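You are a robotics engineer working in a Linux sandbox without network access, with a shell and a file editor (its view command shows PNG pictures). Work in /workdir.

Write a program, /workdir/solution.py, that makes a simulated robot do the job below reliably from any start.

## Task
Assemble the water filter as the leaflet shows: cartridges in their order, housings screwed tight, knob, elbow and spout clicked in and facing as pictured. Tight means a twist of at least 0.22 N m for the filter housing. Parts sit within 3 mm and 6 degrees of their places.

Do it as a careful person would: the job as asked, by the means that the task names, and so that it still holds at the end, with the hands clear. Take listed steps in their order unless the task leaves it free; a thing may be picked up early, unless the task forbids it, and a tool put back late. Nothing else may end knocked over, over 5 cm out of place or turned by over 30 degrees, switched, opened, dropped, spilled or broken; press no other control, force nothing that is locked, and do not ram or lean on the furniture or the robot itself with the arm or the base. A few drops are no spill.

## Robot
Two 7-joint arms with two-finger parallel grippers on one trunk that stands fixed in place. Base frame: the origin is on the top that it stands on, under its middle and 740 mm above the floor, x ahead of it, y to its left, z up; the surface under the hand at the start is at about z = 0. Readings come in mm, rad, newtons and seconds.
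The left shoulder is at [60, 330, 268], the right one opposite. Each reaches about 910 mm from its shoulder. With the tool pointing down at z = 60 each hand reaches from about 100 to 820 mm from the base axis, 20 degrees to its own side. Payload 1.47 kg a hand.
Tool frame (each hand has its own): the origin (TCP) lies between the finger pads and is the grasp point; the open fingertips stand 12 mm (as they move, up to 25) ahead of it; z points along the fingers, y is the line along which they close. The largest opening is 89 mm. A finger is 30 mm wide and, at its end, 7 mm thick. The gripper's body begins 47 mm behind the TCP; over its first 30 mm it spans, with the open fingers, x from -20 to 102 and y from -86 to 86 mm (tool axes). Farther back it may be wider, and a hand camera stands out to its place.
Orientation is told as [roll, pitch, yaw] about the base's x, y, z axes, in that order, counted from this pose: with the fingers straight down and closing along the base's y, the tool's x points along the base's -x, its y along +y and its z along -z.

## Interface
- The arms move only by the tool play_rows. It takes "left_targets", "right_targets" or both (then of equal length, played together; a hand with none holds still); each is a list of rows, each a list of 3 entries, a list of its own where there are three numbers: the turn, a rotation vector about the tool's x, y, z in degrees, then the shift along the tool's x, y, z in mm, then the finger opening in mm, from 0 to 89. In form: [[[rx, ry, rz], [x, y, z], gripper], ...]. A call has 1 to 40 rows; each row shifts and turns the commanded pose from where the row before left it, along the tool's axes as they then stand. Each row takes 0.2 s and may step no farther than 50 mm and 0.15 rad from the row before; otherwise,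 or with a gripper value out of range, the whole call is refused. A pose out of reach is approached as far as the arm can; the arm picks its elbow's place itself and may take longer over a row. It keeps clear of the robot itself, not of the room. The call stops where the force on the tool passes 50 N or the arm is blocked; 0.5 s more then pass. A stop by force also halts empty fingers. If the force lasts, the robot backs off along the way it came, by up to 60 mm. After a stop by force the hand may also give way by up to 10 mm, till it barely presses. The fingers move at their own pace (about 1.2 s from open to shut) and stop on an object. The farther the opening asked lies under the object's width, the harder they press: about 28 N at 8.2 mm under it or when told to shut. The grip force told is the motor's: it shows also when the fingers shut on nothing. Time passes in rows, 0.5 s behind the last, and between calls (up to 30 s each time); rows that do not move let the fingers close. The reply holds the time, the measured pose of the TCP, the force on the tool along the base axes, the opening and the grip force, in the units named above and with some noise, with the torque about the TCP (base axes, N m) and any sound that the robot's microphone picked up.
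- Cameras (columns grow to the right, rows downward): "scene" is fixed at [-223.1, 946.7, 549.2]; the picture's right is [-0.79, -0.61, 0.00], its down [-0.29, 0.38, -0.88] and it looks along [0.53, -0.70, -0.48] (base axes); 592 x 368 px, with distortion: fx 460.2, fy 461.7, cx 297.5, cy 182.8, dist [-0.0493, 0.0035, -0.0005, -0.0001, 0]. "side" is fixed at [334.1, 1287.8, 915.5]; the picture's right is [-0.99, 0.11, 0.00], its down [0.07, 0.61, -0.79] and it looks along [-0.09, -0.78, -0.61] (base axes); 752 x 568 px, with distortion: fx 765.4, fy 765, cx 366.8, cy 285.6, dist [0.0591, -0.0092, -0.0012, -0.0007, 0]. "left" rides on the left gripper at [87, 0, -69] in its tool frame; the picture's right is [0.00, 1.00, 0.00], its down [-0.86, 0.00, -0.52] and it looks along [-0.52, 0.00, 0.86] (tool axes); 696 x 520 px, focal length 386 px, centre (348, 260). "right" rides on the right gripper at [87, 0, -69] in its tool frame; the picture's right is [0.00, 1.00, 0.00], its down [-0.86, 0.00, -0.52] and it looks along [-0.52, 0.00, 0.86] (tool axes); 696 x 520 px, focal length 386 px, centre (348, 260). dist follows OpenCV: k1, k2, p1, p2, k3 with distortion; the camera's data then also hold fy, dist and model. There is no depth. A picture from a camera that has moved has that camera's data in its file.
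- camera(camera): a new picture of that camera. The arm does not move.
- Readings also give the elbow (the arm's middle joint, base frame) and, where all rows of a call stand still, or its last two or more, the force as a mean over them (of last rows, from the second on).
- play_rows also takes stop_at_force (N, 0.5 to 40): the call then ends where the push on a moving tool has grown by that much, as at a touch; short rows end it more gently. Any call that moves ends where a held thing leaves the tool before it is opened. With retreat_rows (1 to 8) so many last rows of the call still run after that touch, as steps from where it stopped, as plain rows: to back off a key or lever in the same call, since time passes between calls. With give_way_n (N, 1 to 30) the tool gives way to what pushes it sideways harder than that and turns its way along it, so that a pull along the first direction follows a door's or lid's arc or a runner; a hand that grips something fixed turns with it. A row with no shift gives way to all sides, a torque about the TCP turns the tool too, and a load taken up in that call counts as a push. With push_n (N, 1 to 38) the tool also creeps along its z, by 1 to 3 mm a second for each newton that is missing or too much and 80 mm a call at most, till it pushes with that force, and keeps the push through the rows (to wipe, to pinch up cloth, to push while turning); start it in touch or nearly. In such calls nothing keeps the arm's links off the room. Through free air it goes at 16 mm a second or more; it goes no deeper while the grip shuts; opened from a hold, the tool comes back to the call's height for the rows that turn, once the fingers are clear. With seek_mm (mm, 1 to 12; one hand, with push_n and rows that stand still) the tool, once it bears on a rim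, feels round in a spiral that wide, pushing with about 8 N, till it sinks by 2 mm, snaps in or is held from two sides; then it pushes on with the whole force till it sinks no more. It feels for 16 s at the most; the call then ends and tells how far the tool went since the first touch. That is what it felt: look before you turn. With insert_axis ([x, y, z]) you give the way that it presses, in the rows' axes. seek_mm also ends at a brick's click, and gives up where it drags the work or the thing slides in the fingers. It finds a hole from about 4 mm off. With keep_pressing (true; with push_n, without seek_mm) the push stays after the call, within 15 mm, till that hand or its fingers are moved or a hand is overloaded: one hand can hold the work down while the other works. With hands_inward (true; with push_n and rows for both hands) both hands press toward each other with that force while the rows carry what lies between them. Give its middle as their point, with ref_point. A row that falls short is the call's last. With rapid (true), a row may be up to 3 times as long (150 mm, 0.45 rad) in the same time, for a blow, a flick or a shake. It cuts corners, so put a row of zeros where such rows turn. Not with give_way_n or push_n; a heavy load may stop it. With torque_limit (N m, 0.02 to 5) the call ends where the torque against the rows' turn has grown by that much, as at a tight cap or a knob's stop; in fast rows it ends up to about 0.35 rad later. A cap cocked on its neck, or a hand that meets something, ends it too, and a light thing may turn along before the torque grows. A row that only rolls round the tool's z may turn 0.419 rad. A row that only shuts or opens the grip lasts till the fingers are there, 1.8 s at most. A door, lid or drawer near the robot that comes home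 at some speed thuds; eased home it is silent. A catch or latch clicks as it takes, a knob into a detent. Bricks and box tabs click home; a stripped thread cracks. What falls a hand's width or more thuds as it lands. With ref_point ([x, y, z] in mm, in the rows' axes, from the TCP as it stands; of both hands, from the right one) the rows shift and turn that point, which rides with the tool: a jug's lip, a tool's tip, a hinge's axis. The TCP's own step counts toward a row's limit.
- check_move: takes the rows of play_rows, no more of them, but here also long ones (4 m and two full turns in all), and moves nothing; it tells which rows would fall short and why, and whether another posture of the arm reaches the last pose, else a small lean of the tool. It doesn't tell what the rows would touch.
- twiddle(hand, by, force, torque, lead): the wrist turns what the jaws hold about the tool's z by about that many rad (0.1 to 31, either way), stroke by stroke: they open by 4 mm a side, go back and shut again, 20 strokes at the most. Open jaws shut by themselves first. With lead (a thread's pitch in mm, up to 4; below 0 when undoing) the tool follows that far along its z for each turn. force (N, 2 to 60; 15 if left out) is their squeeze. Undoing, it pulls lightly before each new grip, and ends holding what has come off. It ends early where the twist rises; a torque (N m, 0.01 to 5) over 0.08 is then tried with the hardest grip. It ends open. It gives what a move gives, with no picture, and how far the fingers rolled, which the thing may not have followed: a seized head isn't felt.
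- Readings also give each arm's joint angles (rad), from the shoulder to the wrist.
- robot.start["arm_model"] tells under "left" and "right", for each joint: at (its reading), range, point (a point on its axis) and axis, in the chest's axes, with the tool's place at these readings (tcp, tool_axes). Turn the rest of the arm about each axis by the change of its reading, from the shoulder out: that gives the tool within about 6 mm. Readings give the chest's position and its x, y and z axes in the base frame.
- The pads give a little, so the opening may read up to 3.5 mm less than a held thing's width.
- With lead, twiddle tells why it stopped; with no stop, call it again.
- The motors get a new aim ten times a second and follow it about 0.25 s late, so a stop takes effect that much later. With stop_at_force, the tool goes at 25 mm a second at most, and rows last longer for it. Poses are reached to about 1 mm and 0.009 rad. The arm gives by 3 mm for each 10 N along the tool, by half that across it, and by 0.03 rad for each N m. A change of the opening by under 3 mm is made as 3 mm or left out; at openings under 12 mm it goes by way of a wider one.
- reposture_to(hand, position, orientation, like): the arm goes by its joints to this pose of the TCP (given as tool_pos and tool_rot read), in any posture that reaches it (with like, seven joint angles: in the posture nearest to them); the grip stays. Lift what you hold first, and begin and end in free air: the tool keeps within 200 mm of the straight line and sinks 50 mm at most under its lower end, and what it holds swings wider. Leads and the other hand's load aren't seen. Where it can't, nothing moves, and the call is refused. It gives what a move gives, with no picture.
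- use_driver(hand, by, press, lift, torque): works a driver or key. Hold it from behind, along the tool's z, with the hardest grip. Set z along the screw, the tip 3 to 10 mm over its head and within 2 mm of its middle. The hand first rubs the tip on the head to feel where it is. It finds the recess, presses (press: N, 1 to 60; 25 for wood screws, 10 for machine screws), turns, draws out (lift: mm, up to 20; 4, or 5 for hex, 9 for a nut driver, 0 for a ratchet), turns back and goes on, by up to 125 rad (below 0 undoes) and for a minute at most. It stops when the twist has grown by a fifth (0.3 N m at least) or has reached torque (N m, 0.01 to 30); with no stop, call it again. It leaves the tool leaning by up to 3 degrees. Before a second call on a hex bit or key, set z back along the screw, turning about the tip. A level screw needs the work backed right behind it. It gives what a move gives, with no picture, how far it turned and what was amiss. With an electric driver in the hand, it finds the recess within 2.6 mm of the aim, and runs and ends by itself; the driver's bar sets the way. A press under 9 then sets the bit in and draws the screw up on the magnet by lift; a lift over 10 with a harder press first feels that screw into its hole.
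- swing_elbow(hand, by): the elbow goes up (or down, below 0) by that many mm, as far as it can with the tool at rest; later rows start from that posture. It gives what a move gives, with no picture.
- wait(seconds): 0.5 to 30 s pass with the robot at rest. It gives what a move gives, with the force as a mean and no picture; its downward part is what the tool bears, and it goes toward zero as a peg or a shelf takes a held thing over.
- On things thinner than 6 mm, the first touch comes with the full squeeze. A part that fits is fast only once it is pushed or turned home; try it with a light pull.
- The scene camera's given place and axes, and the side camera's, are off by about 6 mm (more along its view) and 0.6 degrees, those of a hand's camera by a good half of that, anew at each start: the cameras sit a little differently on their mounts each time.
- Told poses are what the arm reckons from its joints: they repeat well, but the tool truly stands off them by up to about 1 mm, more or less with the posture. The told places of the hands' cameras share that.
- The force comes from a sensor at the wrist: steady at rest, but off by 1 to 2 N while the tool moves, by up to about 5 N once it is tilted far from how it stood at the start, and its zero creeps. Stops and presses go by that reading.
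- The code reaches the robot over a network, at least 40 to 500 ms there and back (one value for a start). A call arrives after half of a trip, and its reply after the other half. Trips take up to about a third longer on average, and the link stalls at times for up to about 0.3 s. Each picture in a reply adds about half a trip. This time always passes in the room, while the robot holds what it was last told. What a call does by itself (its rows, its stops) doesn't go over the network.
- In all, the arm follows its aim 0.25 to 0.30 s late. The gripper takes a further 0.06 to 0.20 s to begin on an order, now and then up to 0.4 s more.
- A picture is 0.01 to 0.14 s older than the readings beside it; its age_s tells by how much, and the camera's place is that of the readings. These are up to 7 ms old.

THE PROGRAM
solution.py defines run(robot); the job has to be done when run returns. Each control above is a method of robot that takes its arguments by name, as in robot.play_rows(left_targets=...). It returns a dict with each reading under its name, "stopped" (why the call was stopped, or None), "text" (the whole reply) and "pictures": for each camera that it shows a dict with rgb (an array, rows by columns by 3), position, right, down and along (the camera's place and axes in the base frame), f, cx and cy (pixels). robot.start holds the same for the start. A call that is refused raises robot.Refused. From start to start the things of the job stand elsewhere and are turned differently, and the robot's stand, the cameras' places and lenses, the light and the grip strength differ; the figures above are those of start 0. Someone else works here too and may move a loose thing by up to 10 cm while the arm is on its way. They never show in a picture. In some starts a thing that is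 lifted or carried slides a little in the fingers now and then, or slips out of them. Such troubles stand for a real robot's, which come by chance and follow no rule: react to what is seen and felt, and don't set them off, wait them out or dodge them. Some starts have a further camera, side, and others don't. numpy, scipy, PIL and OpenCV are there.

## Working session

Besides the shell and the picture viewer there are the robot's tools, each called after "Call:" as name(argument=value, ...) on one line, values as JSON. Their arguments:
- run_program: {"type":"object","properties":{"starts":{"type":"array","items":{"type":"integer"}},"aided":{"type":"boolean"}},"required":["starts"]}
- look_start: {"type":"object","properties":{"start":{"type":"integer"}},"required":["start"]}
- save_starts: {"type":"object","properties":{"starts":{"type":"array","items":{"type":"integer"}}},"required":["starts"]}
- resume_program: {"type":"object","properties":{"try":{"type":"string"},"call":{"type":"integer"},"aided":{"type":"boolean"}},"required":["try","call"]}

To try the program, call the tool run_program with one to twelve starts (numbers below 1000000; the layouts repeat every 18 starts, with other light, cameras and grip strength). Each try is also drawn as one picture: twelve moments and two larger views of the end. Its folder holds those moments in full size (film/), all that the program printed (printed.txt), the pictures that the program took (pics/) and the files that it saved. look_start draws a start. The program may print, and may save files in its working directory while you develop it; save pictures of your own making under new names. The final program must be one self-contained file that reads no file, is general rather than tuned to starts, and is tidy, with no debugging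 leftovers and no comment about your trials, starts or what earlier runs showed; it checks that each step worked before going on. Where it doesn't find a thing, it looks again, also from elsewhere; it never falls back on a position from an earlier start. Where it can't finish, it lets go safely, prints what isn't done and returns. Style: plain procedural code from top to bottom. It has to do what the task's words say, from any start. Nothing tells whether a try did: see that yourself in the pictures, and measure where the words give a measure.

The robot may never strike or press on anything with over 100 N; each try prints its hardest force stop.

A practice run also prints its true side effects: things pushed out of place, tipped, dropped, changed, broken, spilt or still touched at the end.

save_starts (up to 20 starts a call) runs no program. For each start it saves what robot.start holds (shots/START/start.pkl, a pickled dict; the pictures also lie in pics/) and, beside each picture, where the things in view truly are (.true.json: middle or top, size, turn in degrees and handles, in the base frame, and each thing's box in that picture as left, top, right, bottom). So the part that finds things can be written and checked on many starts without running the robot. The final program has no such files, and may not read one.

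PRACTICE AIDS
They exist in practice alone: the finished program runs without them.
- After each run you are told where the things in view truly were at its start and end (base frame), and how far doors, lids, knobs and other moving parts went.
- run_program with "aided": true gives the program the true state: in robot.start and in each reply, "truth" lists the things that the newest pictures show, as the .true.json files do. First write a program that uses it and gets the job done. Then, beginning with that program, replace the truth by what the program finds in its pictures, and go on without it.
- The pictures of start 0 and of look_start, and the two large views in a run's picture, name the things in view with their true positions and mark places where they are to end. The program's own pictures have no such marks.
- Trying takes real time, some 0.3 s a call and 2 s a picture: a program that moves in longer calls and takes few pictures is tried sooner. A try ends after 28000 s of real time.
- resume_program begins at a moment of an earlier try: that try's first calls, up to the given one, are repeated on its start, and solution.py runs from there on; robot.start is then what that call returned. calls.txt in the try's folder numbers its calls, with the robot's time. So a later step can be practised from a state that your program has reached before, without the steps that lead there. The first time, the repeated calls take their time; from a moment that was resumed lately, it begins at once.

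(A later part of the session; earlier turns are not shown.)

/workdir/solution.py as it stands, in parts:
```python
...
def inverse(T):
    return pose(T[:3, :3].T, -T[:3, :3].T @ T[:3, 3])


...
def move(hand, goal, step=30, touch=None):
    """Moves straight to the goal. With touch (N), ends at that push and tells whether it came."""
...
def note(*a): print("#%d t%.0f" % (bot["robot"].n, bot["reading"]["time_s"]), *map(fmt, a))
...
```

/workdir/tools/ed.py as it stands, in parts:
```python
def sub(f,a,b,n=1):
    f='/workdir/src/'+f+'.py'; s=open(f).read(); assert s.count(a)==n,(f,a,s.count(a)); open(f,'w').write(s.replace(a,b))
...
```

```bash
cd /workdir && cat src/j_work*
```

```text
# ---------------------------------------------------------------- taking and leaving parts

# For each part, heights over its seat: where it may first touch, and where it rests before it is pressed, screwed or
# dropped home; and how far the hand may lean as it puts the part there.
CARTRIDGE_FIT = (27, 0, 45)
FITS = {"ring": (21, 19, 0), "white cartridge": CARTRIDGE_FIT, "black cartridge": CARTRIDGE_FIT,
        "orange cartridge": CARTRIDGE_FIT, "cap": (7, 0, 30), "housing": (87, 10, 0), "knob": (11, 1.5, 15),
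        "cup": (6, 0, 30), "elbow": (14.5, 1.5, 15), "spout": (15, 1, 15)}
# Where to feel for a hole, along the camera's view and across it. A picture tells less along the view.
FEELERS = sorted(([0.95 * (i + j % 2 / 2), 0.8 * j, 0] for i, j in product(range(-5, 6), repeat=2)),
                 key=lambda off: np.hypot(off[0], 1.4 * off[1]))
THREAD_PITCH = 3
TIGHT = 0.33


def tilt_between(T, other):
    return np.degrees(np.arccos(np.clip(T[:3, 2] @ other[:3, 2], -1, 1)))


def look_again(part, views):
    """Brings a loose part's pose up to date from close pictures, or marks it as lost. Tells whether it is much as it was."""
    kind, was, others = part["kind"], part["pose"], other_solids(part)
    askew = 3 < tilt_between(was, np.eye(4)) % 90 < 87
    T, sure, _ = confirm_facing(views, kind, was, [3, 3, 2, 4, 4, 5] if askew else [3, 3, 0.5, 0.7, 0.7, 5], others)
    note("look_again", kind, len(views), sure, apply(T - was, middle(kind)), tilt_between(T, was))
    if sure < 0.5:
        here = centre_of(part)[:2]
        found = find(views, kind, here - 130, here + 130, others, 1, [was])
        if found and found[0][0] > max(sure + 0.1, 0.42):
            part["pose"] = found[0][1]
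            return False
    if sure < (0.3 if len(views) == 1 else 0.36):
        lose(part, centre_of(part))
        raise Trouble(f"the {kind} is not where it was")
    part["pose"] = T
    return kind not in FACING or T[:3, 0] @ was[:3, 0] > 0.97


def look_closely(part):
    """Makes sure from all sides of a loose part and of its loose neighbours, which it may have knocked."""
    place, part["doubtful"] = centre_of(part), False
    views = close_views(place)
    part["mistaken"].append(part["pose"])
    for attempt in range(2 if views else 0):
        look_again(part, views)
    part["mistaken"].pop()
    for other in loose_parts():
        if other is not part and np.linalg.norm(centre_of(other) - place) < 100 and len(views_of(views, centre_of(other))) > 1:
            look_again(other, views_of(views, centre_of(other)))


def check_load(hand):
    part = bot["held"][hand]
    if part and opening(hand) < bot["grip"][hand] + 2.2:
        bot["held"][hand] = None
        lose(part, tool_pose(hand)[:3, 3])
        raise Trouble(f"the {part['kind']} slipped out of the {hand} hand")


def twist(hand, by, torque):
    """Turns a housing along its thread by so many rad. Tells whether the twist rose to this torque (N m)."""
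    bot["reading"] = bot["robot"].twiddle(hand=hand, by=by, force=20, torque=torque, lead=float(np.sign(by)) * THREAD_PITCH)
    bot["grip"][hand] = opening(hand)
    note("  twiddle", tool_pose(hand)[:3, 3], " ".join(bot["reading"]["text"].split("\n")[-3:]).split("]]")[-1])
    return "rose to the torque" in bot["reading"]["text"]


def take(part, plan):
    """Looks at the part from just above it, comes down round it, grips it and lifts it clear."""
    hand, kind, width = plan["hand"], part["kind"], plan["width"]
    _, q, way, part["pose"] = plan["take"]
    if not bring(hand, q, way[0]):
        raise Trouble(f"the {hand} arm has no clear way to the {kind}")
    set_grip(hand, wide_for(kind, width))
    if not look_again(part, [snap(hand)]):
        raise Trouble(f"the {kind} has moved")
    back, tool, lifted = way_at(kind, part["pose"], plan["in_hand"], way[2][2, 3] - way[1][2, 3])
    if tool_gap([back, (back + tool) / 2, tool], hand_balls(wide_for(kind, width)), part) < -1:
        raise Trouble(f"there is no room round the {kind}")
    move(hand, back)
    near = tool + (back - tool) * 0.06
    part["missed"].append(inverse(plan["in_hand"]))
    part["doubtful"] = True
    blocked = move(hand, near, 5, touch=5) and move(hand, near, 2, touch=5)
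    if not blocked and kind == "ring":
        touch_down(hand, tool, 2.5, 0.8, 2)
    elif blocked or move(hand, tool, 2, touch=4) and np.linalg.norm((tool_pose(hand) - tool)[:3, 3]) > 2.5:
        move(hand, back)
        raise Trouble(f"the fingers met something on their way to the {kind}")
    set_grip(hand, width - 10 if width > 22 else 0)
    note("grip", kind, opening(hand), (tool_pose(hand) - tool)[:3, 3])
    if abs(opening(hand) - width + 0.7) > 3:
        set_grip(hand, wide_for(kind, width))
        move(hand, back)
        raise Trouble(f"the fingers did not close on the {kind}")
    in_hand = shifted(plan["in_hand"], (inverse(tool_pose(hand)) @ tool)[:3, 3] * [1, 0, 1])
    on_base = inverse(world["base"]["pose"]) @ part["pose"]
    part.update(home=plan["take"], pose=None, in_hand=in_hand, width=width, missed=[], doubtful=False)
    bot["held"][hand] = part
    if kind == "housing" and on_base[2, 2] > 0.95 and np.linalg.norm(on_base[:2, 3] - NECKS, axis=1).min() < 8:
        twist(hand, -26, 0.6)
        set_grip(hand, width - 10)
    nudge(hand, 18 * Z, 5)
    move(hand, lifted, 15)
    check_load(hand)


def measure_load(hand, view):
    """Finds how the part sits in the hand, for it may have slid down or, more seldom, tipped. Tells whether it shows."""
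    part = bot["held"][hand]
    kind, was = part["kind"], view["tool"] @ part["in_hand"]
    pinch = pose(spin(Z, heading(view["tool"][:3, 1]) - 90), apply(view["tool"], (fingertip(part["width"]) - 4) * Z))

    def fit_from(axis, tip, drop, spread):
        start = shifted(pinch @ pose(spin(axis, tip)) @ inverse(pinch) @ was, -drop * Z)
        return confirm([view], kind, start, spread, about=pinch, widths=(3, 1.5, 0.8, 0.5, 0.4))

    def merit(fit):
        strayed = 0.004 * tilt_between(fit[0], was) + 0.06 * min(1, np.linalg.norm((fit[0] - was)[:3, 3]) / 4)
        return (fit[1] - 0.15 - strayed) * np.sqrt(min(fit[2], fits[0][2] + 10))

    fits = [fit_from(Y, 0, drop, [0.7, 0.4, 1 if drop else 0.5, 0.7, 1, 1]) for drop in range(0, 21, 2)]
    first = fits[0][1]
    if max(fits, key=merit)[1] < 0.5:
        tips = product((X, Y), range(-84, 85, 8), [0]) if kind == "ring" else product([Y], range(-36, 37, 8), (0, 6, 12))
        fits += [fit_from(*tip, [2, 0.5, 2, 2, 4, 2]) for tip in tips]
    T, sure, _ = max(fits, key=merit)
    change = inverse(pinch) @ T @ inverse(was) @ pinch
    note("in hand", part["kind"], first, sure, change[:3, 3], np.degrees(Rotation.from_matrix(change[:3, :3]).as_rotvec()))
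    if sure > 0.35:
        part["in_hand"] = inverse(view["tool"]) @ T
    return sure > 0.35


def tool_for(hand, T):
    """The tool's pose that brings the held part into this pose. A round part may be turned in any way about its axis."""
    part = bot["held"][hand]
    tool = T @ inverse(part["in_hand"])
    if part["kind"] not in FACING and abs(T[2, 2]) > 0.9:
        tool = pose(spin(Z, heading(tool_pose(hand)[:3, 1]) - heading(tool[:3, 1])), T[:3, 3]) @ pose(None, -T[:3, 3]) @ tool
    return tool


def has_room(hand, tool):
    part = bot["held"][hand]
    return (tool_gap([tool], hand_balls(loose_for(part["kind"], part["width"])), part) > -2
            and follow(hand, joints(hand), tool, -0.1)[1][0])


def carry(hand, leg):
    if not bring(hand, leg[1], leg[2][0]):
        raise Trouble(f"the {hand} arm has no clear way with the {bot['held'][hand]['kind']}")
    check_load(hand)


def let_go(hand, T):
    """Opens the fingers round a part that now rests in this pose, and draws back."""
    part = bot["held"][hand]
    set_grip(hand, loose_for(part["kind"], part["width"]))
    part["pose"], bot["held"][hand] = T, None
    play(hand, still(2))
    back = unit(0.6 * Z - tool_pose(hand)[:3, 2])
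    nudge(hand, 30 * back, 6)
    nudge(hand, 90 * back)


def put_down(hand, leg):
    """Sets the held part down on the table, or back where it came from, feeling for the touch."""
    part, (_, _, way, T) = bot["held"][hand], leg
    carry(hand, leg)
    measure_load(hand, snap(hand))
    tool = tool_for(hand, T)
    if not has_room(hand, tool):
        tool = way[1]
    move(hand, pose(tool[:3, :3], [*tool[:2, 3], tool_pose(hand)[2, 3]]))
    if part["kind"] in FACING and T[2, 2] > 0.9:
        if move(hand, shifted(tool, 20 * Z), 5, touch=5) or not feel_in(hand, tool, 18, 3):
            raise Trouble(f"the {part['kind']} does not go back")
    else:
        move(hand, shifted(tool, 8 * Z), 5, touch=4)
        touch_down(hand, tool, 12, 1, 2.5)
    check_load(hand)
    note("put down", part["kind"], (tool_pose(hand) - tool)[:3, 3])
    let_go(hand, tool_pose(hand) @ part["in_hand"])


def hover(hand, tool):
    """Moves to a pose nearby, and again while the held part misses its place."""
    for attempt in range(3):
        move(hand, tool, 3)
        if np.linalg.norm(((tool_pose(hand) - tool) @ bot["held"][hand]["in_hand"])[:2, 3]) < 0.3:
            break


def feel_in(hand, tool, height, slack):
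    """Lowers the held part from this height over the pose till it rests. At a rim it feels round, and on where it sinks."""
    kind = bot["held"][hand]["kind"]
    view = spin(Z, heading(tool[:3, :3] @ CAMERA[:3, 2]))
    centre, deepest, number, bot["clicked"] = np.zeros(3), np.inf, 0, False

    def left():
        return tool_pose(hand)[2, 3] - tool[2, 3]

    for attempt in range(32):
        off = centre + view @ FEELERS[number]
        hover(hand, shifted(tool, off + height * Z))
        move(hand, shifted(tool, off - 10 * Z), 1.2, touch=3)
        note("  felt", attempt, off, (tool_pose(hand) - tool)[:3, 3])
        if kind in CLICKING and left() > slack:
            push_down(hand, 7, 12, give_way_n=2)
            note("  pushed", (tool_pose(hand) - tool)[:3, 3], bot["clicked"])
            if kind != "spout" and attempt == 0 and left() > FITS[kind][0] - FITS[kind][1] - 4:
                push_down(hand, 7, 4, seek_mm=3)
                note("  sought", (tool_pose(hand) - tool)[:3, 3], bot["clicked"])
        check_load(hand)
        if left() < slack or kind in CLICKING and bot["clicked"]:
            return np.linalg.norm((tool_pose(hand) - tool)[:2, 3]) < 7
        if left() < deepest - 0.6:
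            centre, deepest, number = (tool_pose(hand) - tool)[:3, 3] * [1, 1, 0], left(), 0
        if np.linalg.norm(centre) > 6:
            break
        height, number = left() + 3, number + 1
    return False


def put_on_base(hand, leg):
    """Carries the held part over its place, aims by a picture of both, and lowers it till it rests. Gives its pose."""
    part, base = bot["held"][hand], world["base"]
    kind, (entry, rest, _) = part["kind"], FITS[part["kind"]]
    on_base = inverse(base["pose"]) @ leg[3]
    carry(hand, leg)
    for height in (entry - rest + 12, entry - rest + 3):
        view = snap(hand)
        check_load(hand)
        if not measure_load(hand, view):
            raise Trouble(f"it does not show how the {kind} sits in the hand")
        refit_base([view])
        T = base["pose"] @ on_base
        if kind == "cap":
            T = pose(T[:3, :3], cartridge_top([view], T) - 6.4 * Z)
        tool = tool_for(hand, T)
        note("aim", kind, (T - leg[3])[:3, 3], (tool - leg[2][1])[:3, 3])
        if not has_room(hand, tool):
            raise Trouble(f"the {kind} has slid too far in the fingers")
        move(hand, pose(tool[:3, :3], [*tool[:2, 3], max(tool_pose(hand)[2, 3], tool[2, 3] + height)]))
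        if move(hand, shifted(tool, height * Z), 5, touch=4):
            raise Trouble(f"the {kind} met something over its place")
    if not feel_in(hand, tool, height, 2.5):
        raise Trouble(f"the {kind} does not go in")
    if kind == "ring":
        hover(hand, pose(tool[:3, :3], [*tool[:2, 3], tool_pose(hand)[2, 3] + 1]))
    return T


def cartridge_top(views, T):
    """The middle of the top of the cartridge under this pose."""
    part = min((part for part in world["parts"] if "cartridge" in part["kind"] and part["seat"] is not None),
               key=lambda part: np.linalg.norm((part["pose"] - T)[:2, 3]))
    others = other_solids(part) + held_solids()
    fit, sure, _ = confirm(views, part["kind"], part["pose"], [0.4, 0.4, 0.3, 1, 1, 0.1], others, part["pose"], (2, 1, 0.6, 0.4))
    note("cartridge top", sure, apply(fit - part["pose"], 85.4 * Z))
    return apply(fit if sure > 0.25 else part["pose"], 85.4 * Z)


def click_in(hand):
    """Presses the held part straight down, harder and harder. Tells whether it clicked or holds against a light pull."""
    start = tool_pose(hand)
    for force in (14, 17, 20, 24):
        if not bot["clicked"] and tool_pose(hand)[2, 3] > start[2, 3] - 5:
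            push_down(hand, force, 4, give_way_n=3)
            note("  press", force, (tool_pose(hand) - start)[:3, 3], np.array(bot["reading"][hand + "_ft_force"]), bot["clicked"])
    if bot["clicked"]:
        return True
    play(hand, still(3))
    nudge(hand, 0.3 * max(0, bot["reading"][hand + "_ft_force"][2]) * Z, 1)
    resting = tool_pose(hand)
    fast = nudge(hand, 5 * Z, 1, touch=4)
    note("  pull", fast)
    move(hand, resting, 1)
    return fast


def press_on_top(hand, part):
    """Presses a part that has just been let go with the shut fingertips. Tells whether it clicked."""
    turn, top = tool_pose(hand)[:3, :3], apply(part["pose"], bounds(SHAPES[part["kind"]])[1][2] * Z)
    tool = pose(turn, top - fingertip(0) * turn[:, 2])
    set_grip(hand, 0)
    move(hand, pose(turn, [*tool[:2, 3], tool_pose(hand)[2, 3]]))
    move(hand, shifted(tool, 12 * Z), 5, touch=4)
    move(hand, shifted(tool, -5 * Z), 1.2, touch=4)
    push_down(hand, 28, 10)
    note("  on top", (tool_pose(hand) - tool)[:3, 3], np.array(bot["reading"][hand + "_ft_force"]), bot["clicked"])
    nudge(hand, 100 * Z, 10)
    return bot["clicked"]


def screw_on(hand, seat):
    """Takes a new grip on the housing, square to its neck, and turns it. Tells whether it came tight."""
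    set_grip(hand, 62)
    height = seat[2, 3] + FITS["housing"][1] + 70 + fingertip(51)
    move(hand, pose(tool_turn(heading(-tool_pose(hand)[:3, 0])), [*seat[:2, 3], height]), 3)
    return any(twist(hand, 22, TIGHT) for attempt in range(3))


def sighted_at(part, T, views):
    """The pose near this one in which the pictures show the part, or None. A ring may have caught on the rim of its neck."""
    kind, others = part["kind"], other_solids(part)
    if kind == "ring":
        poses = [T] + [T @ pose(spin(Z, yaw)) @ pose(spin(Y, -19), -24 * X) @ pose(None, 25 * X) for yaw in range(0, 360, 20)]
        shares = [paint_share(views, SHAPES[kind], option, others) - 0.1 * (option is T) for option in poses]
        note("ring?", len(views), shares[0], max(shares[1:]))
        return poses[np.argmax(shares)] if max(shares) > 0.33 else None
    fit, sure, _ = confirm_facing(views, kind, T, [1, 1, 2, 2, 2, 4], others, widths=(3, 1.5, 0.8, 0.5))
    note("seated?", kind, len(views), sure, apply(fit - T, middle(kind)), tilt_between(fit, T), heading((T[:3, :3].T @ fit[:3, 0])))
    return fit if sure > {"knob": 0.25, "cup": 0.48}.get(kind, 0.35) else None


def is_seated(part, seat, views, leeway=1):
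    """Whether the pictures show the part in this pose on the base. Its pose becomes what they show."""
    T = world["base"]["pose"] @ seat
    fit = part["pose"] = sighted_at(part, T, views)
    if fit is None:
        return False
    off = np.linalg.norm(apply(fit - T, middle(part["kind"])))
    turned = abs(heading(T[:3, :3].T @ fit[:3, 0])) if part["kind"] in FACING else 0
    if off < 2.3 * leeway and max(tilt_between(fit, T), turned) < 4.5 * leeway:
        part["pose"] = T
    return part["pose"] is T


def check_seat(part, views):
    """Makes sure that a fitted part is home, by these pictures and, in doubt, by more from round about."""
    seat = part["seat"]
    if is_seated(part, seat, views):
        return
    place = apply(world["base"]["pose"] @ seat, middle(part["kind"]))
    part["pose"] = world["base"]["pose"] @ seat
    views = close_views(place)
    refit_base(views)
    if not is_seated(part, seat, views, 3 if part["kind"] in CLICKING else 1.15):
        part["seat"] = None
        if part["pose"] is None:
            lose(part, place)
        raise Trouble(f"the {part['kind']} is not home")


def finger_work(ways, gap, part):
    """Brings an empty hand with this opening to the start of the best of these ways. Gives hand and way, or None."""
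    for hand in sorted(HANDS, key=is_parked):
        found = reach(hand, ways, hand_balls(gap), part)
        if found and bring(hand, found[1], ways[found[2]][0]):
            set_grip(hand, gap)
            return hand, ways[found[2]]
    return None


def press_ring(part, seat):
    """Pushes down a ring that has caught on the rim of its neck, with a finger on either side of the neck."""
    tools = [pose(tool_turn(heading(part["pose"][:3, 0]) + yaw), apply(world["base"]["pose"] @ seat, (6 + fingertip(45)) * Z))
             for yaw in (90, -90, 70, -70, 110, -110)]
    found = finger_work([[shifted(tool, 110 * Z), tool] for tool in tools], 50, part)
    if found:
        hand, (above, tool) = found
        set_grip(hand, 45)
        move(hand, shifted(tool, 22 * Z))
        move(hand, shifted(tool, 22 * Z))
        t = move(hand, tool, 1.5, touch=12)
        note("pressed", t, (tool_pose(hand) - tool)[:3, 3], np.array(bot["reading"][hand + "_ft_force"]))
        set_grip(hand, 55)
        move(hand, above, 10)
        check_fitting(hand, part, seat)
    return bool(found)


def check_fitting(hand, part, seat):
    set_grip(hand, 89)
    part["seat"] = seat
    views = [snap(hand)]
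    refit_base(views)
    check_seat(part, views)


def draw_ring(part, by):
    """Draws a ring that no hand can take so far along its rack or over the table, with shut fingers inside it."""
    way, ways = unit(by), []
    for yaw, lean in product(range(-60, 61, 15), (20, -20, 35, -35, 50, -50)):
        turn = tool_turn(heading(way) + yaw + 180 * (lean < 0), lean)
        tool = pose(turn, part["pose"][:3, 3] + 10 * way + 1.5 * Z - turn @ [-15 * np.sign(lean), 0, fingertip(0)])
        ways.append([shifted(tool, 120 * unit(0.6 * Z - turn[:, 2])), tool, shifted(tool, by + 8 * way), shifted(tool, by + 100 * Z)])
    found = finger_work(ways, 0, part)
    if found:
        hand, (back, *poses) = found
        was = part["pose"]
        if not look_again(part, [snap(hand)]):
            raise Trouble("the ring has moved")
        inside, drawn, above = (shifted(tool, (part["pose"] - was)[:3, 3]) for tool in poses)
        move(hand, inside + (back - inside) * 0.1, 5, touch=4)
        if move(hand, inside, 1.2, touch=2.5):
            nudge(hand, 1.2 * Z)
        note("drawing", (tool_pose(hand) - inside)[:3, 3])
        nudge(hand, (drawn - inside)[:3, 3], 4, touch=5)
        note("drawn", (tool_pose(hand) - drawn)[:3, 3])
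        part["pose"] = shifted(part["pose"], ((tool_pose(hand) - inside)[:3, 3] - 8 * way) * [1, 1, 0])
        nudge(hand, -3 * way + 10 * Z, 3)
        move(hand, above)
    return bool(found)
```

```bash
cd /workdir && ls; ls shots | tr '\n' ' '; echo; ls runs | tail -20; cat tools/lint.py; cat dev/rec.py; cat tools/stat.py; cat tools/tr.sh; ls view | head -50
```

```text
dev
pics
runs
shots
solution.py
src
start0
tools
view
0 1 10 11 12 13 14 15 16 17 2 3 4 5 6 7 8 9 
035_start78
035_start82
036_start101
036_start102
036_start103
036_start104
036_start106
036_start107
036_start90
036_start92
036_start95
036_start97
036_start98
036_start99
037_start109
037_start111
037_start112
037_start114
037_start118
037_start123
import ast,builtins,symtable,sys
src=open('/workdir/solution.py').read(); top=symtable.symtable(src,'s','exec')
defined={s.get_name() for s in top.get_symbols() if s.is_assigned() or s.is_imported() or s.is_namespace()}|set(dir(builtins))
used=set()
def walk(t):
    for s in t.get_symbols():
        if s.is_global() and s.is_referenced():
            used.add(s.get_name())
            if s.get_name() not in defined: print('undefined',s.get_name(),'in',t.get_name())
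    for c in t.get_children(): walk(c)
walk(top)
print('unused:',sorted(n for n in defined-set(dir(builtins))-used if n!='run'))


# ================================================================ dev only
import pickle, time, sys
np.set_printoptions(precision=1, suppress=True, linewidth=200)
LOG = {"views": [], "truth": []}
_snap = snap
class Spy:
    def __init__(s, r): s.r = r; s.n = 0; s.start = r.start; s.Refused = r.Refused; s.truth = r.start.get("truth", [])
    def __getattr__(s, k):
        f = getattr(s.r, k)
        def g(**kw):
            try: out = f(**kw)
            except s.r.Refused as e:
                if k != 'reposture_to': print('  REFUSED', k, str(e)[:200])
                raise
            s.n += 1
            if k == 'camera': s.truth = out.get("truth", [])
            return out
        return g
def snap(hand):
    v = _snap(hand)
    v["call"] = bot["robot"].n
    LOG["views"].append({**{k: x for k, x in v.items() if k != "rgb"}, "truth": bot["robot"].truth, "tag": LOG.get("tag")})
    pickle.dump(LOG, open("log.pkl", "wb"))
    return v
import glob,re,sys,collections
for f in sorted(glob.glob('/workdir/runs/%s*/printed.txt'%sys.argv[1])):
    out=[]
    for blk in open(f).read().split('== MOVE ')[1:]:
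        kind=blk.split()[0]; n=blk.count('felt'); s=''
        if n>1: s+=' f%d'%n
        if 'pushed' in blk: s+=' p%d'%blk.count('pushed')
        if 'sought' in blk: s+=' seek'
        pr=re.findall(r'press (\d+) \[(.*?)\] \[.*?\] (\w+)',blk)
        if pr: s+=' %sN%s z%s'%(pr[-1][0],'' if pr[-1][2]=='True' else '!NOCLICK',pr[-1][1].split()[2])
        if 'on top' in blk: s+=' TOP'
        if 'pull' in blk: s+=' PULL'
        if blk.count('twiddle')>1: s+=' tw%d'%blk.count('twiddle')
        sl=[max(abs(float(x)) for x in m.split()) for m in re.findall(r'in hand .*? \[(.*?)\]',blk)]
        if sl and max(sl)>2: s+=' slid%.0f'%max(sl)
        if s: out.append(kind[:5]+s)
    print(f.split('/')[-2][9:],' | '.join(out))
#!/bin/sh
# tr.sh run-prefix: trouble lines of each run, with the last call number
for d in /workdir/runs/$1*; do echo "== $(basename $d)"; grep -v '^ *$' $d/printed.txt | awk '{ if ($1 ~ /^#[0-9]+$/) n=$1; else printf "%s %s | ", n, substr($0,1,'${W:-70}') } END {print ""}'; done
a.png
a0.png
a1.png
b.png
c.png
cal.pkl
cal0.npy
col.pkl
gt.pkl
knob.pkl
world_0.pkl
world_10.pkl
world_14.pkl
world_15.pkl
world_2.pkl
world_3.pkl
world_4.pkl
world_5.pkl
world_7.pkl
world_8.pkl
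world_9.pkl
```

```bash
cd /workdir && cat > /tmp/e.py <<'EOF'
exec(open('/workdir/tools/ed.py').read())
sub('j_work', '''    first = fits[0][1]
''', '')
sub('j_work', '''    change = inverse(pinch) @ T @ inverse(was) @ pinch
    note("in hand", part["kind"], first, sure, change[:3, 3], np.degrees(Rotation.from_matrix(change[:3, :3]).as_rotvec()))
''', '''    note("in hand", part["kind"], fits[0][1], sure, *(lambda c: (c[:3, 3], np.degrees(Rotation.from_matrix(c[:3, :3]).as_rotvec())))(inverse(pinch) @ T @ inverse(was) @ pinch))
''')
sub('j_work', '''        t = move(hand, tool, 1.5, touch=12)
        note("pressed", t, ''', '''        move(hand, tool, 1.5, touch=12)
        note("pressed", ''')
EOF
cat tools/ed.py; python /tmp/e.py
cat > tools/final.sh <<'EOF'
#!/bin/sh
# final.sh: joins the pieces, without the notes
cd /workdir
cat src/[a-z]_*.py | grep -v '^ *note(' > solution.py
python tools/lint.py; python -m py_compile solution.py; wc -l solution.py; grep -c 'note' solution.py
EOF
chmod +x tools/final.sh; tools/final.sh; python -m pyflakes solution.py 2>&1 | head; awk 'length>130' solution.py | wc -l; awk '{print length}' solution.py | sort -n | tail -3
```

```text
def sub(f,a,b,n=1):
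    f='/workdir/src/'+f+'.py'; s=open(f).read(); assert s.count(a)==n,(f,a,s.count(a)); open(f,'w').write(s.replace(a,b))
def between(f,a,b,new):
    f='/workdir/src/'+f+'.py'; s=open(f).read(); i=s.index(a); j=s.index(b,i) if b else len(s); open(f,'w').write(s[:i]+new+s[j:])
unused: []
2104 solution.py
1
python3.13: No module named pyflakes
20
141
141
144
```

```bash
cd /workdir && grep -n 'note' solution.py; awk 'length>128 {print FILENAME": "FNR": "length}' solution.py | tr '\n' ' '
```

```text
507:    """Takes a picture with a hand's camera and notes how the robot stood."""
solution.py: 285: 139 solution.py: 439: 135 solution.py: 447: 134 solution.py: 660: 130 solution.py: 661: 137 solution.py: 668: 140 solution.py: 704: 135 solution.py: 734: 136 solution.py: 739: 137 solution.py: 743: 134 solution.py: 793: 129 solution.py: 797: 134 solution.py: 893: 130 solution.py: 935: 141 solution.py: 1011: 134 solution.py: 1045: 136 solution.py: 1063: 130 solution.py: 1149: 130 solution.py: 1202: 130 solution.py: 1204: 144 solution.py: 1256: 141 solution.py: 1337: 132 solution.py: 1355: 130 solution.py: 1374: 133 solution.py: 1376: 133 solution.py: 1414: 139 solution.py: 1681: 129 solution.py: 1803: 134 solution.py: 1945: 129 
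```

Call:
run_program(starts=[126,127,128,129,130,131,132,133,134,135,136,137], aided=false)

```text
start 126: the program ran to its end; ended at 1546 s after 726 calls; force stops 0; side effects: none; picture: runs/038_start126/film.png
truly, at the start (base frame, mm): filter base middle [245.0, 195.0, 29.0], turned -90.0 degrees; sealing ring middle [87.0, 475.0, 13.0], turned 89.0 degrees; sediment cartridge middle [324.0, 412.0, 43.0], turned 39.0 degrees; cartridge cap middle [412.0, 353.0, 6.0], turned 79.0 degrees; sealing ring middle [170.0, 474.0, 13.0], turned 89.0 degrees; carbon cartridge middle [420.0, 601.0, 43.0], turned -13.0 degrees; cartridge cap middle [135.0, 229.0, 6.0], turned -2.0 degrees; sealing ring middle [253.0, 473.0, 13.0], turned 89.0 degrees; mineral cartridge middle [16.0, 472.0, 43.0], turned 65.0 degrees; cartridge cap middle [387.0, 287.0, 6.0], turned -178.0 degrees; drip cup middle [366.0, 12.0, 10.0], turned 165.0 degrees; filter housing middle [416.0, 147.0, 26.0], turned 124.0 degrees; filter housing middle [488.0, -121.0, 26.0], turned -112.0 degrees; filter housing middle [71.0, -108.0, 26.0], turned -42.0 degrees; filter spout middle [327.0, -146.0, 88.0], turned -94.0 degrees; inlet elbow middle [353.0, 134.0, 8.0], turned 112.0 degrees
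truly, at the end (base frame, mm): filter base middle [243.0, 196.0, 29.0], turned -89.0 degrees; sealing ring middle [265.0, 132.0, 34.0], turned -30.0 degrees; sediment cartridge middle [262.0, 296.0, 75.0], turned 11.0 degrees; cartridge cap middle [263.0, 214.0, 117.0], turned -8.0 degrees; sealing ring middle [264.0, 215.0, 34.0], turned 1.0 degrees; carbon cartridge middle [263.0, 214.0, 75.0], turned -73.0 degrees; cartridge cap middle [265.0, 133.0, 117.0], turned 58.0 degrees; sealing ring middle [263.0, 297.0, 34.0], turned 45.0 degrees; mineral cartridge middle [264.0, 133.0, 75.0], turned 21.0 degrees; cartridge cap middle [263.0, 296.0, 117.0], turned -177.0 degrees; drip cup middle [217.0, 58.0, 42.0], turned -134.0 degrees; filter housing middle [263.0, 215.0, 86.0], turned -127.0 degrees; filter housing middle [262.0, 297.0, 86.0], turned 93.0 degrees; filter housing middle [264.0, 133.0, 86.0], turned 7.0 degrees; filter spout middle [251.0, 58.0, 112.0], turned -89.0 degrees; inlet elbow middle [211.0, 357.0, 54.0], turned -92.0 degrees
the fingers did not close on the housing
The water filter is assembled.

start 127: the program ran to its end; ended at 1661 s after 722 calls; force stops 0; side effects: none; picture: runs/038_start127/film.png
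truly, at the start (base frame, mm): filter base middle [302.0, 160.0, 29.0], turned -91.0 degrees; sealing ring middle [232.0, 532.0, 13.0], turned 87.0 degrees; sediment cartridge middle [414.0, 609.0, 43.0], turned -152.0 degrees; cartridge cap middle [275.0, 447.0, 6.0], turned 5.0 degrees; sealing ring middle [314.0, 527.0, 13.0], turned 87.0 degrees; carbon cartridge middle [109.0, 579.0, 43.0], turned 180.0 degrees; cartridge cap middle [418.0, 293.0, 6.0], turned 28.0 degrees; sealing ring middle [397.0, 523.0, 13.0], turned 87.0 degrees; mineral cartridge middle [509.0, 577.0, 43.0], turned 22.0 degrees; cartridge cap middle [440.0, 198.0, 6.0], turned 170.0 degrees; drip cup middle [451.0, 0.0, 10.0], turned -112.0 degrees; filter housing middle [147.0, 150.0, 26.0], turned -138.0 degrees; filter housing middle [182.0, -125.0, 26.0], turned 166.0 degrees; filter housing middle [460.0, 112.0, 26.0], turned -2.0 degrees; filter spout middle [379.0, -109.0, 88.0], turned -81.0 degrees; inlet elbow middle [149.0, 8.0, 8.0], turned 21.0 degrees
truly, at the end (base frame, mm): filter base middle [302.0, 159.0, 29.0], turned -91.0 degrees; sealing ring middle [321.0, 96.0, 34.0], turned -46.0 degrees; sediment cartridge middle [323.0, 258.0, 75.0], turned 162.0 degrees; cartridge cap middle [322.0, 94.0, 117.0], turned -57.0 degrees; sealing ring middle [321.0, 177.0, 34.0], turned 38.0 degrees; carbon cartridge middle [323.0, 177.0, 75.0], turned 90.0 degrees; cartridge cap middle [323.0, 258.0, 117.0], turned 58.0 degrees; sealing ring middle [324.0, 258.0, 34.0], turned 74.0 degrees; mineral cartridge middle [322.0, 95.0, 75.0], turned -54.0 degrees; cartridge cap middle [323.0, 177.0, 117.0], turned -175.0 degrees; drip cup middle [273.0, 22.0, 42.0], turned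 -90.0 degrees; filter housing middle [322.0, 177.0, 86.0], turned -66.0 degrees; filter housing middle [323.0, 259.0, 86.0], turned 83.0 degrees; filter housing middle [321.0, 95.0, 86.0], turned 102.0 degrees; filter spout middle [307.0, 21.0, 112.0], turned -91.0 degrees; inlet elbow middle [274.0, 320.0, 54.0], turned -90.0 degrees
the left arm has no clear way with the housing
the housing has moved
The water filter is assembled.

start 128: the program ran to its end; ended at 1792 s after 769 calls; force stops 0; side effects: none; picture: runs/038_start128/film.png
truly, at the start (base frame, mm): filter base middle [298.0, 51.0, 29.0], turned -92.0 degrees; sealing ring middle [361.0, 333.0, 13.0], turned 99.0 degrees; sediment cartridge middle [213.0, 412.0, 43.0], turned 33.0 degrees; cartridge cap middle [427.0, 102.0, 6.0], turned 121.0 degrees; sealing ring middle [442.0, 346.0, 13.0], turned 99.0 degrees; carbon cartridge middle [493.0, 119.0, 43.0], turned -7.0 degrees; cartridge cap middle [134.0, 240.0, 6.0], turned 120.0 degrees; sealing ring middle [524.0, 359.0, 13.0], turned 99.0 degrees; mineral cartridge middle [499.0, 425.0, 43.0], turned 30.0 degrees; cartridge cap middle [450.0, -26.0, 6.0], turned 116.0 degrees; drip cup middle [415.0, -119.0, 10.0], turned 169.0 degrees; filter housing middle [119.0, -67.0, 26.0], turned 140.0 degrees; filter housing middle [150.0, -220.0, 26.0], turned 77.0 degrees; filter housing middle [480.0, -217.0, 26.0], turned -166.0 degrees; filter spout middle [373.0, -277.0, 88.0], turned -90.0 degrees; inlet elbow middle [389.0, -336.0, 8.0], turned 152.0 degrees
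truly, at the end (base frame, mm): filter base middle [297.0, 52.0, 29.0], turned -92.0 degrees; sealing ring middle [319.0, 69.0, 34.0], turned 58.0 degrees; sediment cartridge middle [322.0, 151.0, 75.0], turned 61.0 degrees; cartridge cap middle [318.0, 70.0, 117.0], turned 119.0 degrees; sealing ring middle [322.0, 150.0, 34.0], turned 73.0 degrees; carbon cartridge middle [318.0, 69.0, 75.0], turned 22.0 degrees; cartridge cap middle [315.0, -14.0, 117.0], turned 133.0 degrees; sealing ring middle [314.0, -13.0, 34.0], turned -10.0 degrees; mineral cartridge middle [315.0, -14.0, 75.0], turned -32.0 degrees; cartridge cap middle [322.0, 150.0, 117.0], turned 129.0 degrees; drip cup middle [265.0, -84.0, 42.0], turned 152.0 degrees; filter housing middle [315.0, -13.0, 86.0], turned -66.0 degrees; filter housing middle [321.0, 151.0, 86.0], turned 38.0 degrees; filter housing middle [318.0, 69.0, 86.0], turned -60.0 degrees; filter spout middle [299.0, -87.0, 112.0], turned -91.0 degrees; inlet elbow middle [273.0, 213.0, 54.0], turned -92.0 degrees
The water filter is assembled.

start 129: the program ran to its end; ended at 1621 s after 740 calls; force stops 0; side effects: none; picture: runs/038_start129/film.png
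truly, at the start (base frame, mm): filter base middle [308.0, 50.0, 29.0], turned -93.0 degrees; sealing ring middle [286.0, 349.0, 13.0], turned 100.0 degrees; sediment cartridge middle [191.0, 109.0, 43.0], turned 131.0 degrees; cartridge cap middle [466.0, 277.0, 6.0], turned 158.0 degrees; sealing ring middle [368.0, 364.0, 13.0], turned 100.0 degrees; carbon cartridge middle [570.0, 323.0, 43.0], turned 116.0 degrees; cartridge cap middle [148.0, 219.0, 6.0], turned -50.0 degrees; sealing ring middle [450.0, 378.0, 13.0], turned 100.0 degrees; mineral cartridge middle [190.0, 371.0, 43.0], turned -171.0 degrees; cartridge cap middle [169.0, 5.0, 6.0], turned 105.0 degrees; drip cup middle [196.0, -85.0, 10.0], turned 101.0 degrees; filter housing middle [311.0, -200.0, 26.0], turned -44.0 degrees; filter housing middle [496.0, -269.0, 26.0], turned -79.0 degrees; filter housing middle [468.0, -41.0, 26.0], turned 47.0 degrees; filter spout middle [300.0, -313.0, 88.0], turned -93.0 degrees; inlet elbow middle [380.0, -162.0, 8.0], turned -103.0 degrees
truly, at the end (base frame, mm): filter base middle [308.0, 51.0, 29.0], turned -94.0 degrees; sealing ring middle [323.0, -15.0, 34.0], turned -91.0 degrees; sediment cartridge middle [334.0, 150.0, 75.0], turned 165.0 degrees; cartridge cap middle [334.0, 150.0, 117.0], turned 125.0 degrees; sealing ring middle [329.0, 68.0, 34.0], turned 38.0 degrees; carbon cartridge middle [329.0, 67.0, 75.0], turned 84.0 degrees; cartridge cap middle [323.0, -14.0, 117.0], turned 48.0 degrees; sealing ring middle [335.0, 149.0, 34.0], turned 69.0 degrees; mineral cartridge middle [323.0, -14.0, 75.0], turned -129.0 degrees; cartridge cap middle [330.0, 67.0, 117.0], turned 132.0 degrees; drip cup middle [271.0, -85.0, 42.0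], turned 103.0 degrees; filter housing middle [334.0, 149.0, 86.0], turned -134.0 degrees; filter housing middle [329.0, 67.0, 86.0], turned 81.0 degrees; filter housing middle [324.0, -15.0, 86.0], turned 67.0 degrees; filter spout middle [305.0, -88.0, 112.0], turned -92.0 degrees; inlet elbow middle [288.0, 213.0, 54.0], turned -94.0 degrees
the left hand was stopped: stopped in row 6 (left hand): the held thing left the tool; the commanded pose is now the measured one
the black cartridge slipped out of the left hand
there is no room round the elbow
The water filter is assembled.

start 130: the program ran to its end; ended at 1588 s after 687 calls; force stops 0; side effects: none; picture: runs/038_start130/film.png
truly, at the start (base frame, mm): filter base middle [271.0, -71.0, 29.0], turned -93.0 degrees; sealing ring middle [210.0, 187.0, 13.0], turned 93.0 degrees; sediment cartridge middle [497.0, 265.0, 43.0], turned -51.0 degrees; cartridge cap middle [385.0, 281.0, 6.0], turned 173.0 degrees; sealing ring middle [292.0, 192.0, 13.0], turned 93.0 degrees; carbon cartridge middle [146.0, 44.0, 43.0], turned 162.0 degrees; cartridge cap middle [463.0, 168.0, 6.0], turned -142.0 degrees; sealing ring middle [375.0, 197.0, 13.0], turned 93.0 degrees; mineral cartridge middle [127.0, 134.0, 43.0], turned -131.0 degrees; cartridge cap middle [261.0, -333.0, 6.0], turned -40.0 degrees; drip cup middle [137.0, -77.0, 10.0], turned -127.0 degrees; filter housing middle [40.0, -209.0, 26.0], turned 34.0 degrees; filter housing middle [424.0, -93.0, 26.0], turned -24.0 degrees; filter housing middle [349.0, -350.0, 26.0], turned 91.0 degrees; filter spout middle [288.0, -452.0, 88.0], turned -94.0 degrees; inlet elbow middle [421.0, -244.0, 8.0], turned -36.0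 degrees
truly, at the end (base frame, mm): filter base middle [271.0, -72.0, 29.0], turned -93.0 degrees; sealing ring middle [286.0, -138.0, 34.0], turned -33.0 degrees; sediment cartridge middle [297.0, 27.0, 75.0], turned -85.0 degrees; cartridge cap middle [297.0, 26.0, 117.0], turned 125.0 degrees; sealing ring middle [291.0, -55.0, 34.0], turned 60.0 degrees; carbon cartridge middle [292.0, -55.0, 75.0], turned 129.0 degrees; cartridge cap middle [291.0, -55.0, 117.0], turned -160.0 degrees; sealing ring middle [296.0, 27.0, 34.0], turned 72.0 degrees; mineral cartridge middle [287.0, -137.0, 75.0], turned -104.0 degrees; cartridge cap middle [288.0, -137.0, 117.0], turned -72.0 degrees; drip cup middle [236.0, -207.0, 42.0], turned -124.0 degrees; filter housing middle [292.0, -55.0, 86.0], turned 14.0 degrees; filter housing middle [287.0, -137.0, 86.0], turned 100.0 degrees; filter housing middle [297.0, 27.0, 86.0], turned 53.0 degrees; filter spout middle [269.0, -210.0, 112.0], turned -93.0 degrees; inlet elbow middle [251.0, 91.0, 54.0], turned -93.0 degrees
The water filter is assembled.

start 131: the simulator could not run this start; take another

start 132: the program ran to its end; ended at 1896 s after 892 calls; force stops 0; side effects: none; picture: runs/038_start132/film.png
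truly, at the start (base frame, mm): filter base middle [322.0, 6.0, 29.0], turned -93.0 degrees; sealing ring middle [156.0, 373.0, 13.0], turned 84.0 degrees; sediment cartridge middle [40.0, 162.0, 43.0], turned -22.0 degrees; cartridge cap middle [429.0, 325.0, 6.0], turned 21.0 degrees; sealing ring middle [239.0, 364.0, 13.0], turned 84.0 degrees; carbon cartridge middle [401.0, 460.0, 43.0], turned 155.0 degrees; cartridge cap middle [195.0, 230.0, 6.0], turned 51.0 degrees; sealing ring middle [321.0, 355.0, 13.0], turned 84.0 degrees; mineral cartridge middle [468.0, 175.0, 43.0], turned 99.0 degrees; cartridge cap middle [485.0, 60.0, 6.0], turned 27.0 degrees; drip cup middle [101.0, -70.0, 10.0], turned 43.0 degrees; filter housing middle [539.0, -237.0, 26.0], turned 88.0 degrees; filter housing middle [170.0, 104.0, 26.0], turned -98.0 degrees; filter housing middle [480.0, -49.0, 26.0], turned -86.0 degrees; filter spout middle [359.0, -282.0, 88.0], turned -98.0 degrees; inlet elbow middle [181.0, -88.0, 8.0], turned -26.0 degrees
truly, at the end (base frame, mm): filter base middle [322.0, 6.0, 29.0], turned -93.0 degrees; sealing ring middle [339.0, -58.0, 34.0], turned 11.0 degrees; sediment cartridge middle [347.0, 104.0, 75.0], turned 109.0 degrees; cartridge cap middle [340.0, -59.0, 117.0], turned 3.0 degrees; sealing ring middle [344.0, 24.0, 34.0], turned -106.0 degrees; carbon cartridge middle [343.0, 22.0, 75.0], turned 91.0 degrees; cartridge cap middle [343.0, 22.0, 117.0], turned 18.0 degrees; sealing ring middle [347.0, 104.0, 34.0], turned 10.0 degrees; mineral cartridge middle [339.0, -58.0, 75.0], turned -66.0 degrees; cartridge cap middle [348.0, 104.0, 117.0], turned 129.0 degrees; drip cup middle [287.0, -130.0, 42.0], turned -33.0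 degrees; filter housing middle [343.0, 23.0, 86.0], turned -116.0 degrees; filter housing middle [347.0, 105.0, 86.0], turned -100.0 degrees; filter housing middle [339.0, -59.0, 86.0], turned -90.0 degrees; filter spout middle [322.0, -133.0, 112.0], turned -91.0 degrees; inlet elbow middle [300.0, 168.0, 54.0], turned -94.0 degrees
the ring has moved
the left hand was stopped: stopped in row 7 (left hand): the held thing left the tool; the commanded pose is now the measured one
the orange cartridge slipped out of the left hand
the fingers met something on their way to the cap
the left hand was stopped: stopped in row 6 (left hand): the held thing left the tool; the commanded pose is now the measured one
the elbow slipped out of the left hand
The water filter is assembled.

start 133: the program ran to its end; ended at 1903 s after 748 calls; force stops 0; side effects: none; picture: runs/038_start133/film.png
truly, at the start (base frame, mm): filter base middle [295.0, 345.0, 29.0], turned -90.0 degrees; sealing ring middle [205.0, 643.0, 13.0], turned 90.0 degrees; sediment cartridge middle [445.0, 729.0, 43.0], turned -179.0 degrees; cartridge cap middle [532.0, 674.0, 6.0], turned -86.0 degrees; sealing ring middle [288.0, 642.0, 13.0], turned 90.0 degrees; carbon cartridge middle [109.0, 670.0, 43.0], turned -136.0 degrees; cartridge cap middle [181.0, 476.0, 6.0], turned -28.0 degrees; sealing ring middle [371.0, 642.0, 13.0], turned 90.0 degrees; mineral cartridge middle [347.0, 756.0, 43.0], turned -53.0 degrees; cartridge cap middle [449.0, 547.0, 6.0], turned 1.0 degrees; drip cup middle [169.0, 185.0, 10.0], turned 87.0 degrees; filter housing middle [128.0, -22.0, 26.0], turned 133.0 degrees; filter housing middle [54.0, 175.0, 26.0], turned 134.0 degrees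; filter housing middle [439.0, 396.0, 26.0], turned -31.0 degrees; filter spout middle [388.0, 88.0, 88.0], turned -77.0 degrees; inlet elbow middle [481.0, 123.0, 8.0], turned 45.0 degrees
truly, at the end (base frame, mm): filter base middle [294.0, 345.0, 29.0], turned -90.0 degrees; sealing ring middle [314.0, 363.0, 34.0], turned 107.0 degrees; sediment cartridge middle [315.0, 445.0, 75.0], turned 150.0 degrees; cartridge cap middle [315.0, 445.0, 117.0], turned -102.0 degrees; sealing ring middle [314.0, 445.0, 34.0], turned 60.0 degrees; carbon cartridge middle [314.0, 363.0, 75.0], turned 149.0 degrees; cartridge cap middle [314.0, 281.0, 117.0], turned 2.0 degrees; sealing ring middle [313.0, 281.0, 34.0], turned -12.0 degrees; mineral cartridge middle [314.0, 281.0, 75.0], turned -133.0 degrees; cartridge cap middle [314.0, 363.0, 117.0], turned -30.0 degrees; drip cup middle [265.0, 207.0, 42.0], turned 44.0 degrees; filter housing middle [314.0, 363.0, 86.0], turned -141.0 degrees; filter housing middle [313.0, 281.0, 86.0], turned -44.0 degrees; filter housing middle [314.0, 445.0, 86.0], turned 85.0 degrees; filter spout middle [299.0, 207.0, 112.0], turned -90.0 degrees; inlet elbow middle [265.0, 506.0, 54.0], turned -90.0 degrees
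the left arm was stopped: stopped (left hand): the held thing left the tool; the commanded pose is now the measured one
the ring slipped out of the left hand
the fingers did not close on the housing
The water filter is assembled.

start 134: the simulator could not run this start; take another

start 135: the program ran to its end; ended at 1660 s after 683 calls; force stops 0; side effects: none; picture: runs/038_start135/film.png
truly, at the start (base frame, mm): filter base middle [314.0, 139.0, 29.0], turned -87.0 degrees; sealing ring middle [285.0, 482.0, 13.0], turned 81.0 degrees; sediment cartridge middle [434.0, 314.0, 43.0], turned 175.0 degrees; cartridge cap middle [127.0, 247.0, 6.0], turned -166.0 degrees; sealing ring middle [367.0, 469.0, 13.0], turned 81.0 degrees; carbon cartridge middle [485.0, 288.0, 43.0], turned -86.0 degrees; cartridge cap middle [217.0, 370.0, 6.0], turned 114.0 degrees; sealing ring middle [449.0, 457.0, 13.0], turned 81.0 degrees; mineral cartridge middle [179.0, 571.0, 43.0], turned 58.0 degrees; cartridge cap middle [455.0, 383.0, 6.0], turned -53.0 degrees; drip cup middle [470.0, 18.0, 10.0], turned -164.0 degrees; filter housing middle [277.0, -93.0, 50.0], turned 100.0 degrees; filter housing middle [139.0, -18.0, 26.0], turned 32.0 degrees; filter housing middle [490.0, -120.0, 26.0], turned 6.0 degrees; filter spout middle [363.0, -170.0, 88.0], turned -91.0 degrees; inlet elbow middle [270.0, -237.0, 8.0], turned 91.0 degrees
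truly, at the end (base frame, mm): filter base middle [314.0, 138.0, 29.0], turned -86.0 degrees; sealing ring middle [336.0, 76.0, 34.0], turned -56.0 degrees; sediment cartridge middle [327.0, 240.0, 75.0], turned 164.0 degrees; cartridge cap middle [339.0, 76.0, 117.0], turned -132.0 degrees; sealing ring middle [328.0, 240.0, 34.0], turned 44.0 degrees; carbon cartridge middle [333.0, 157.0, 75.0], turned 22.0 degrees; cartridge cap middle [333.0, 158.0, 117.0], turned 88.0 degrees; sealing ring middle [333.0, 158.0, 34.0], turned 63.0 degrees; mineral cartridge middle [338.0, 76.0, 75.0], turned -29.0 degrees; cartridge cap middle [328.0, 240.0, 117.0], turned -79.0 degrees; drip cup middle [294.0, 0.0, 42.0], turned -145.0 degrees; filter housing middle [328.0, 239.0, 86.0], turned 122.0 degrees; filter housing middle [338.0, 76.0, 86.0], turned -104.0 degrees; filter housing middle [333.0, 158.0, 86.0], turned 65.0 degrees; filter spout middle [329.0, 2.0, 112.0], turned -88.0 degrees; inlet elbow middle [274.0, 297.0, 54.0], turned -86.0 degrees
The water filter is assembled.

start 136: the program ran to its end; ended at 4095 s after 1915 calls; force stops 0; side effects: none; picture: runs/038_start136/film.png
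truly, at the start (base frame, mm): filter base middle [312.0, 169.0, 29.0], turned -92.0 degrees; sealing ring middle [281.0, 432.0, 13.0], turned 74.0 degrees; sediment cartridge middle [533.0, 526.0, 43.0], turned -157.0 degrees; cartridge cap middle [458.0, 226.0, 6.0], turned -105.0 degrees; sealing ring middle [361.0, 410.0, 13.0], turned 74.0 degrees; carbon cartridge middle [159.0, 344.0, 43.0], turned -61.0 degrees; cartridge cap middle [116.0, 167.0, 6.0], turned 21.0 degrees; sealing ring middle [441.0, 387.0, 13.0], turned 74.0 degrees; mineral cartridge middle [190.0, 412.0, 43.0], turned 135.0 degrees; cartridge cap middle [151.0, 51.0, 6.0], turned 0.0 degrees; drip cup middle [483.0, -120.0, 10.0], turned 12.0 degrees; filter housing middle [431.0, 86.0, 26.0], turned 76.0 degrees; filter housing middle [572.0, -178.0, 26.0], turned -108.0 degrees; filter housing middle [147.0, -134.0, 26.0], turned 20.0 degrees; filter spout middle [373.0, -177.0, 88.0], turned -90.0 degrees; inlet elbow middle [152.0, 44.0, 19.0], turned -162.0 degrees
truly, at the end (base frame, mm): filter base middle [311.0, 169.0, 29.0], turned -91.0 degrees; sealing ring middle [328.0, 105.0, 34.0], turned -67.0 degrees; sediment cartridge middle [333.0, 269.0, 75.0], turned 127.0 degrees; cartridge cap middle [333.0, 268.0, 117.0], turned 153.0 degrees; sealing ring middle [334.0, 267.0, 34.0], turned 59.0 degrees; carbon cartridge middle [332.0, 187.0, 75.0], turned -63.0 degrees; cartridge cap middle [333.0, 187.0, 117.0], turned 94.0 degrees; sealing ring middle [331.0, 187.0, 34.0], turned 14.0 degrees; mineral cartridge middle [329.0, 105.0, 75.0], turned 120.0 degrees; cartridge cap middle [329.0, 105.0, 117.0], turned -64.0 degrees; drip cup middle [279.0, 32.0, 42.0],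 turned 58.0 degrees; filter housing middle [332.0, 187.0, 86.0], turned -106.0 degrees; filter housing middle [329.0, 105.0, 86.0], turned -70.0 degrees; filter housing middle [334.0, 269.0, 86.0], turned -20.0 degrees; filter spout middle [325.0, -175.0, 39.0], turned -90.0 degrees; inlet elbow middle [285.0, 331.0, 54.0], turned -91.0 degrees
the right hand was stopped: stopped in row 6 (right hand): the held thing left the tool; the commanded pose is now the measured one
the housing slipped out of the right hand
the left arm was stopped: stopped (left hand): the held thing left the tool; the commanded pose is now the measured one
the elbow slipped out of the left hand
the left hand was stopped: stopped in row 5 (left hand): the held thing left the tool; the commanded pose is now the measured one
the spout slipped out of the left hand
the spout is not where it was
the spout is not where it was
the spout is not where it was
the spout is not where it was
the spout is not where it was
the spout is not where it was
the spout is not where it was
the spout is not where it was
Not in place: spout

start 137: the program ran to its end; ended at 1530 s after 771 calls; force stops 0; side effects: none; picture: runs/038_start137/film.png
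truly, at the start (base frame, mm): filter base middle [295.0, 95.0, 29.0], turned -90.0 degrees; sealing ring middle [156.0, 435.0, 13.0], turned 53.0 degrees; sediment cartridge middle [413.0, 52.0, 43.0], turned -79.0 degrees; cartridge cap middle [491.0, 324.0, 6.0], turned 115.0 degrees; sealing ring middle [222.0, 385.0, 13.0], turned 53.0 degrees; carbon cartridge middle [382.0, 498.0, 43.0], turned 58.0 degrees; cartridge cap middle [429.0, 239.0, 6.0], turned -56.0 degrees; sealing ring middle [289.0, 335.0, 13.0], turned 53.0 degrees; mineral cartridge middle [178.0, 64.0, 43.0], turned -141.0 degrees; cartridge cap middle [475.0, 170.0, 6.0], turned 120.0 degrees; drip cup middle [139.0, -86.0, 10.0], turned 104.0 degrees; filter housing middle [265.0, -129.0, 26.0], turned -15.0 degrees; filter housing middle [161.0, -11.0, 26.0], turned -8.0 degrees; filter housing middle [450.0, -36.0, 26.0], turned -174.0 degrees; filter spout middle [373.0, -210.0, 88.0], turned -93.0 degrees; inlet elbow middle [336.0, -273.0, 8.0], turned 0.0 degrees
truly, at the end (base frame, mm): filter base middle [294.0, 96.0, 29.0], turned -90.0 degrees; sealing ring middle [314.0, 115.0, 34.0], turned -163.0 degrees; sediment cartridge middle [315.0, 195.0, 75.0], turned -64.0 degrees; cartridge cap middle [315.0, 113.0, 117.0], turned 55.0 degrees; sealing ring middle [315.0, 32.0, 34.0], turned -153.0 degrees; carbon cartridge middle [315.0, 113.0, 75.0], turned 0.0 degrees; cartridge cap middle [315.0, 195.0, 117.0], turned -56.0 degrees; sealing ring middle [313.0, 196.0, 34.0], turned 6.0 degrees; mineral cartridge middle [315.0, 32.0, 75.0], turned -141.0 degrees; cartridge cap middle [315.0, 31.0, 117.0], turned -134.0 degrees; drip cup middle [266.0, -42.0, 42.0], turned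 37.0 degrees; filter housing middle [314.0, 32.0, 86.0], turned 2.0 degrees; filter housing middle [314.0, 114.0, 86.0], turned -73.0 degrees; filter housing middle [314.0, 196.0, 86.0], turned -45.0 degrees; filter spout middle [301.0, -43.0, 112.0], turned -89.0 degrees; inlet elbow middle [264.0, 256.0, 54.0], turned -90.0 degrees
the fingers did not close on the housing
The water filter is assembled.
```

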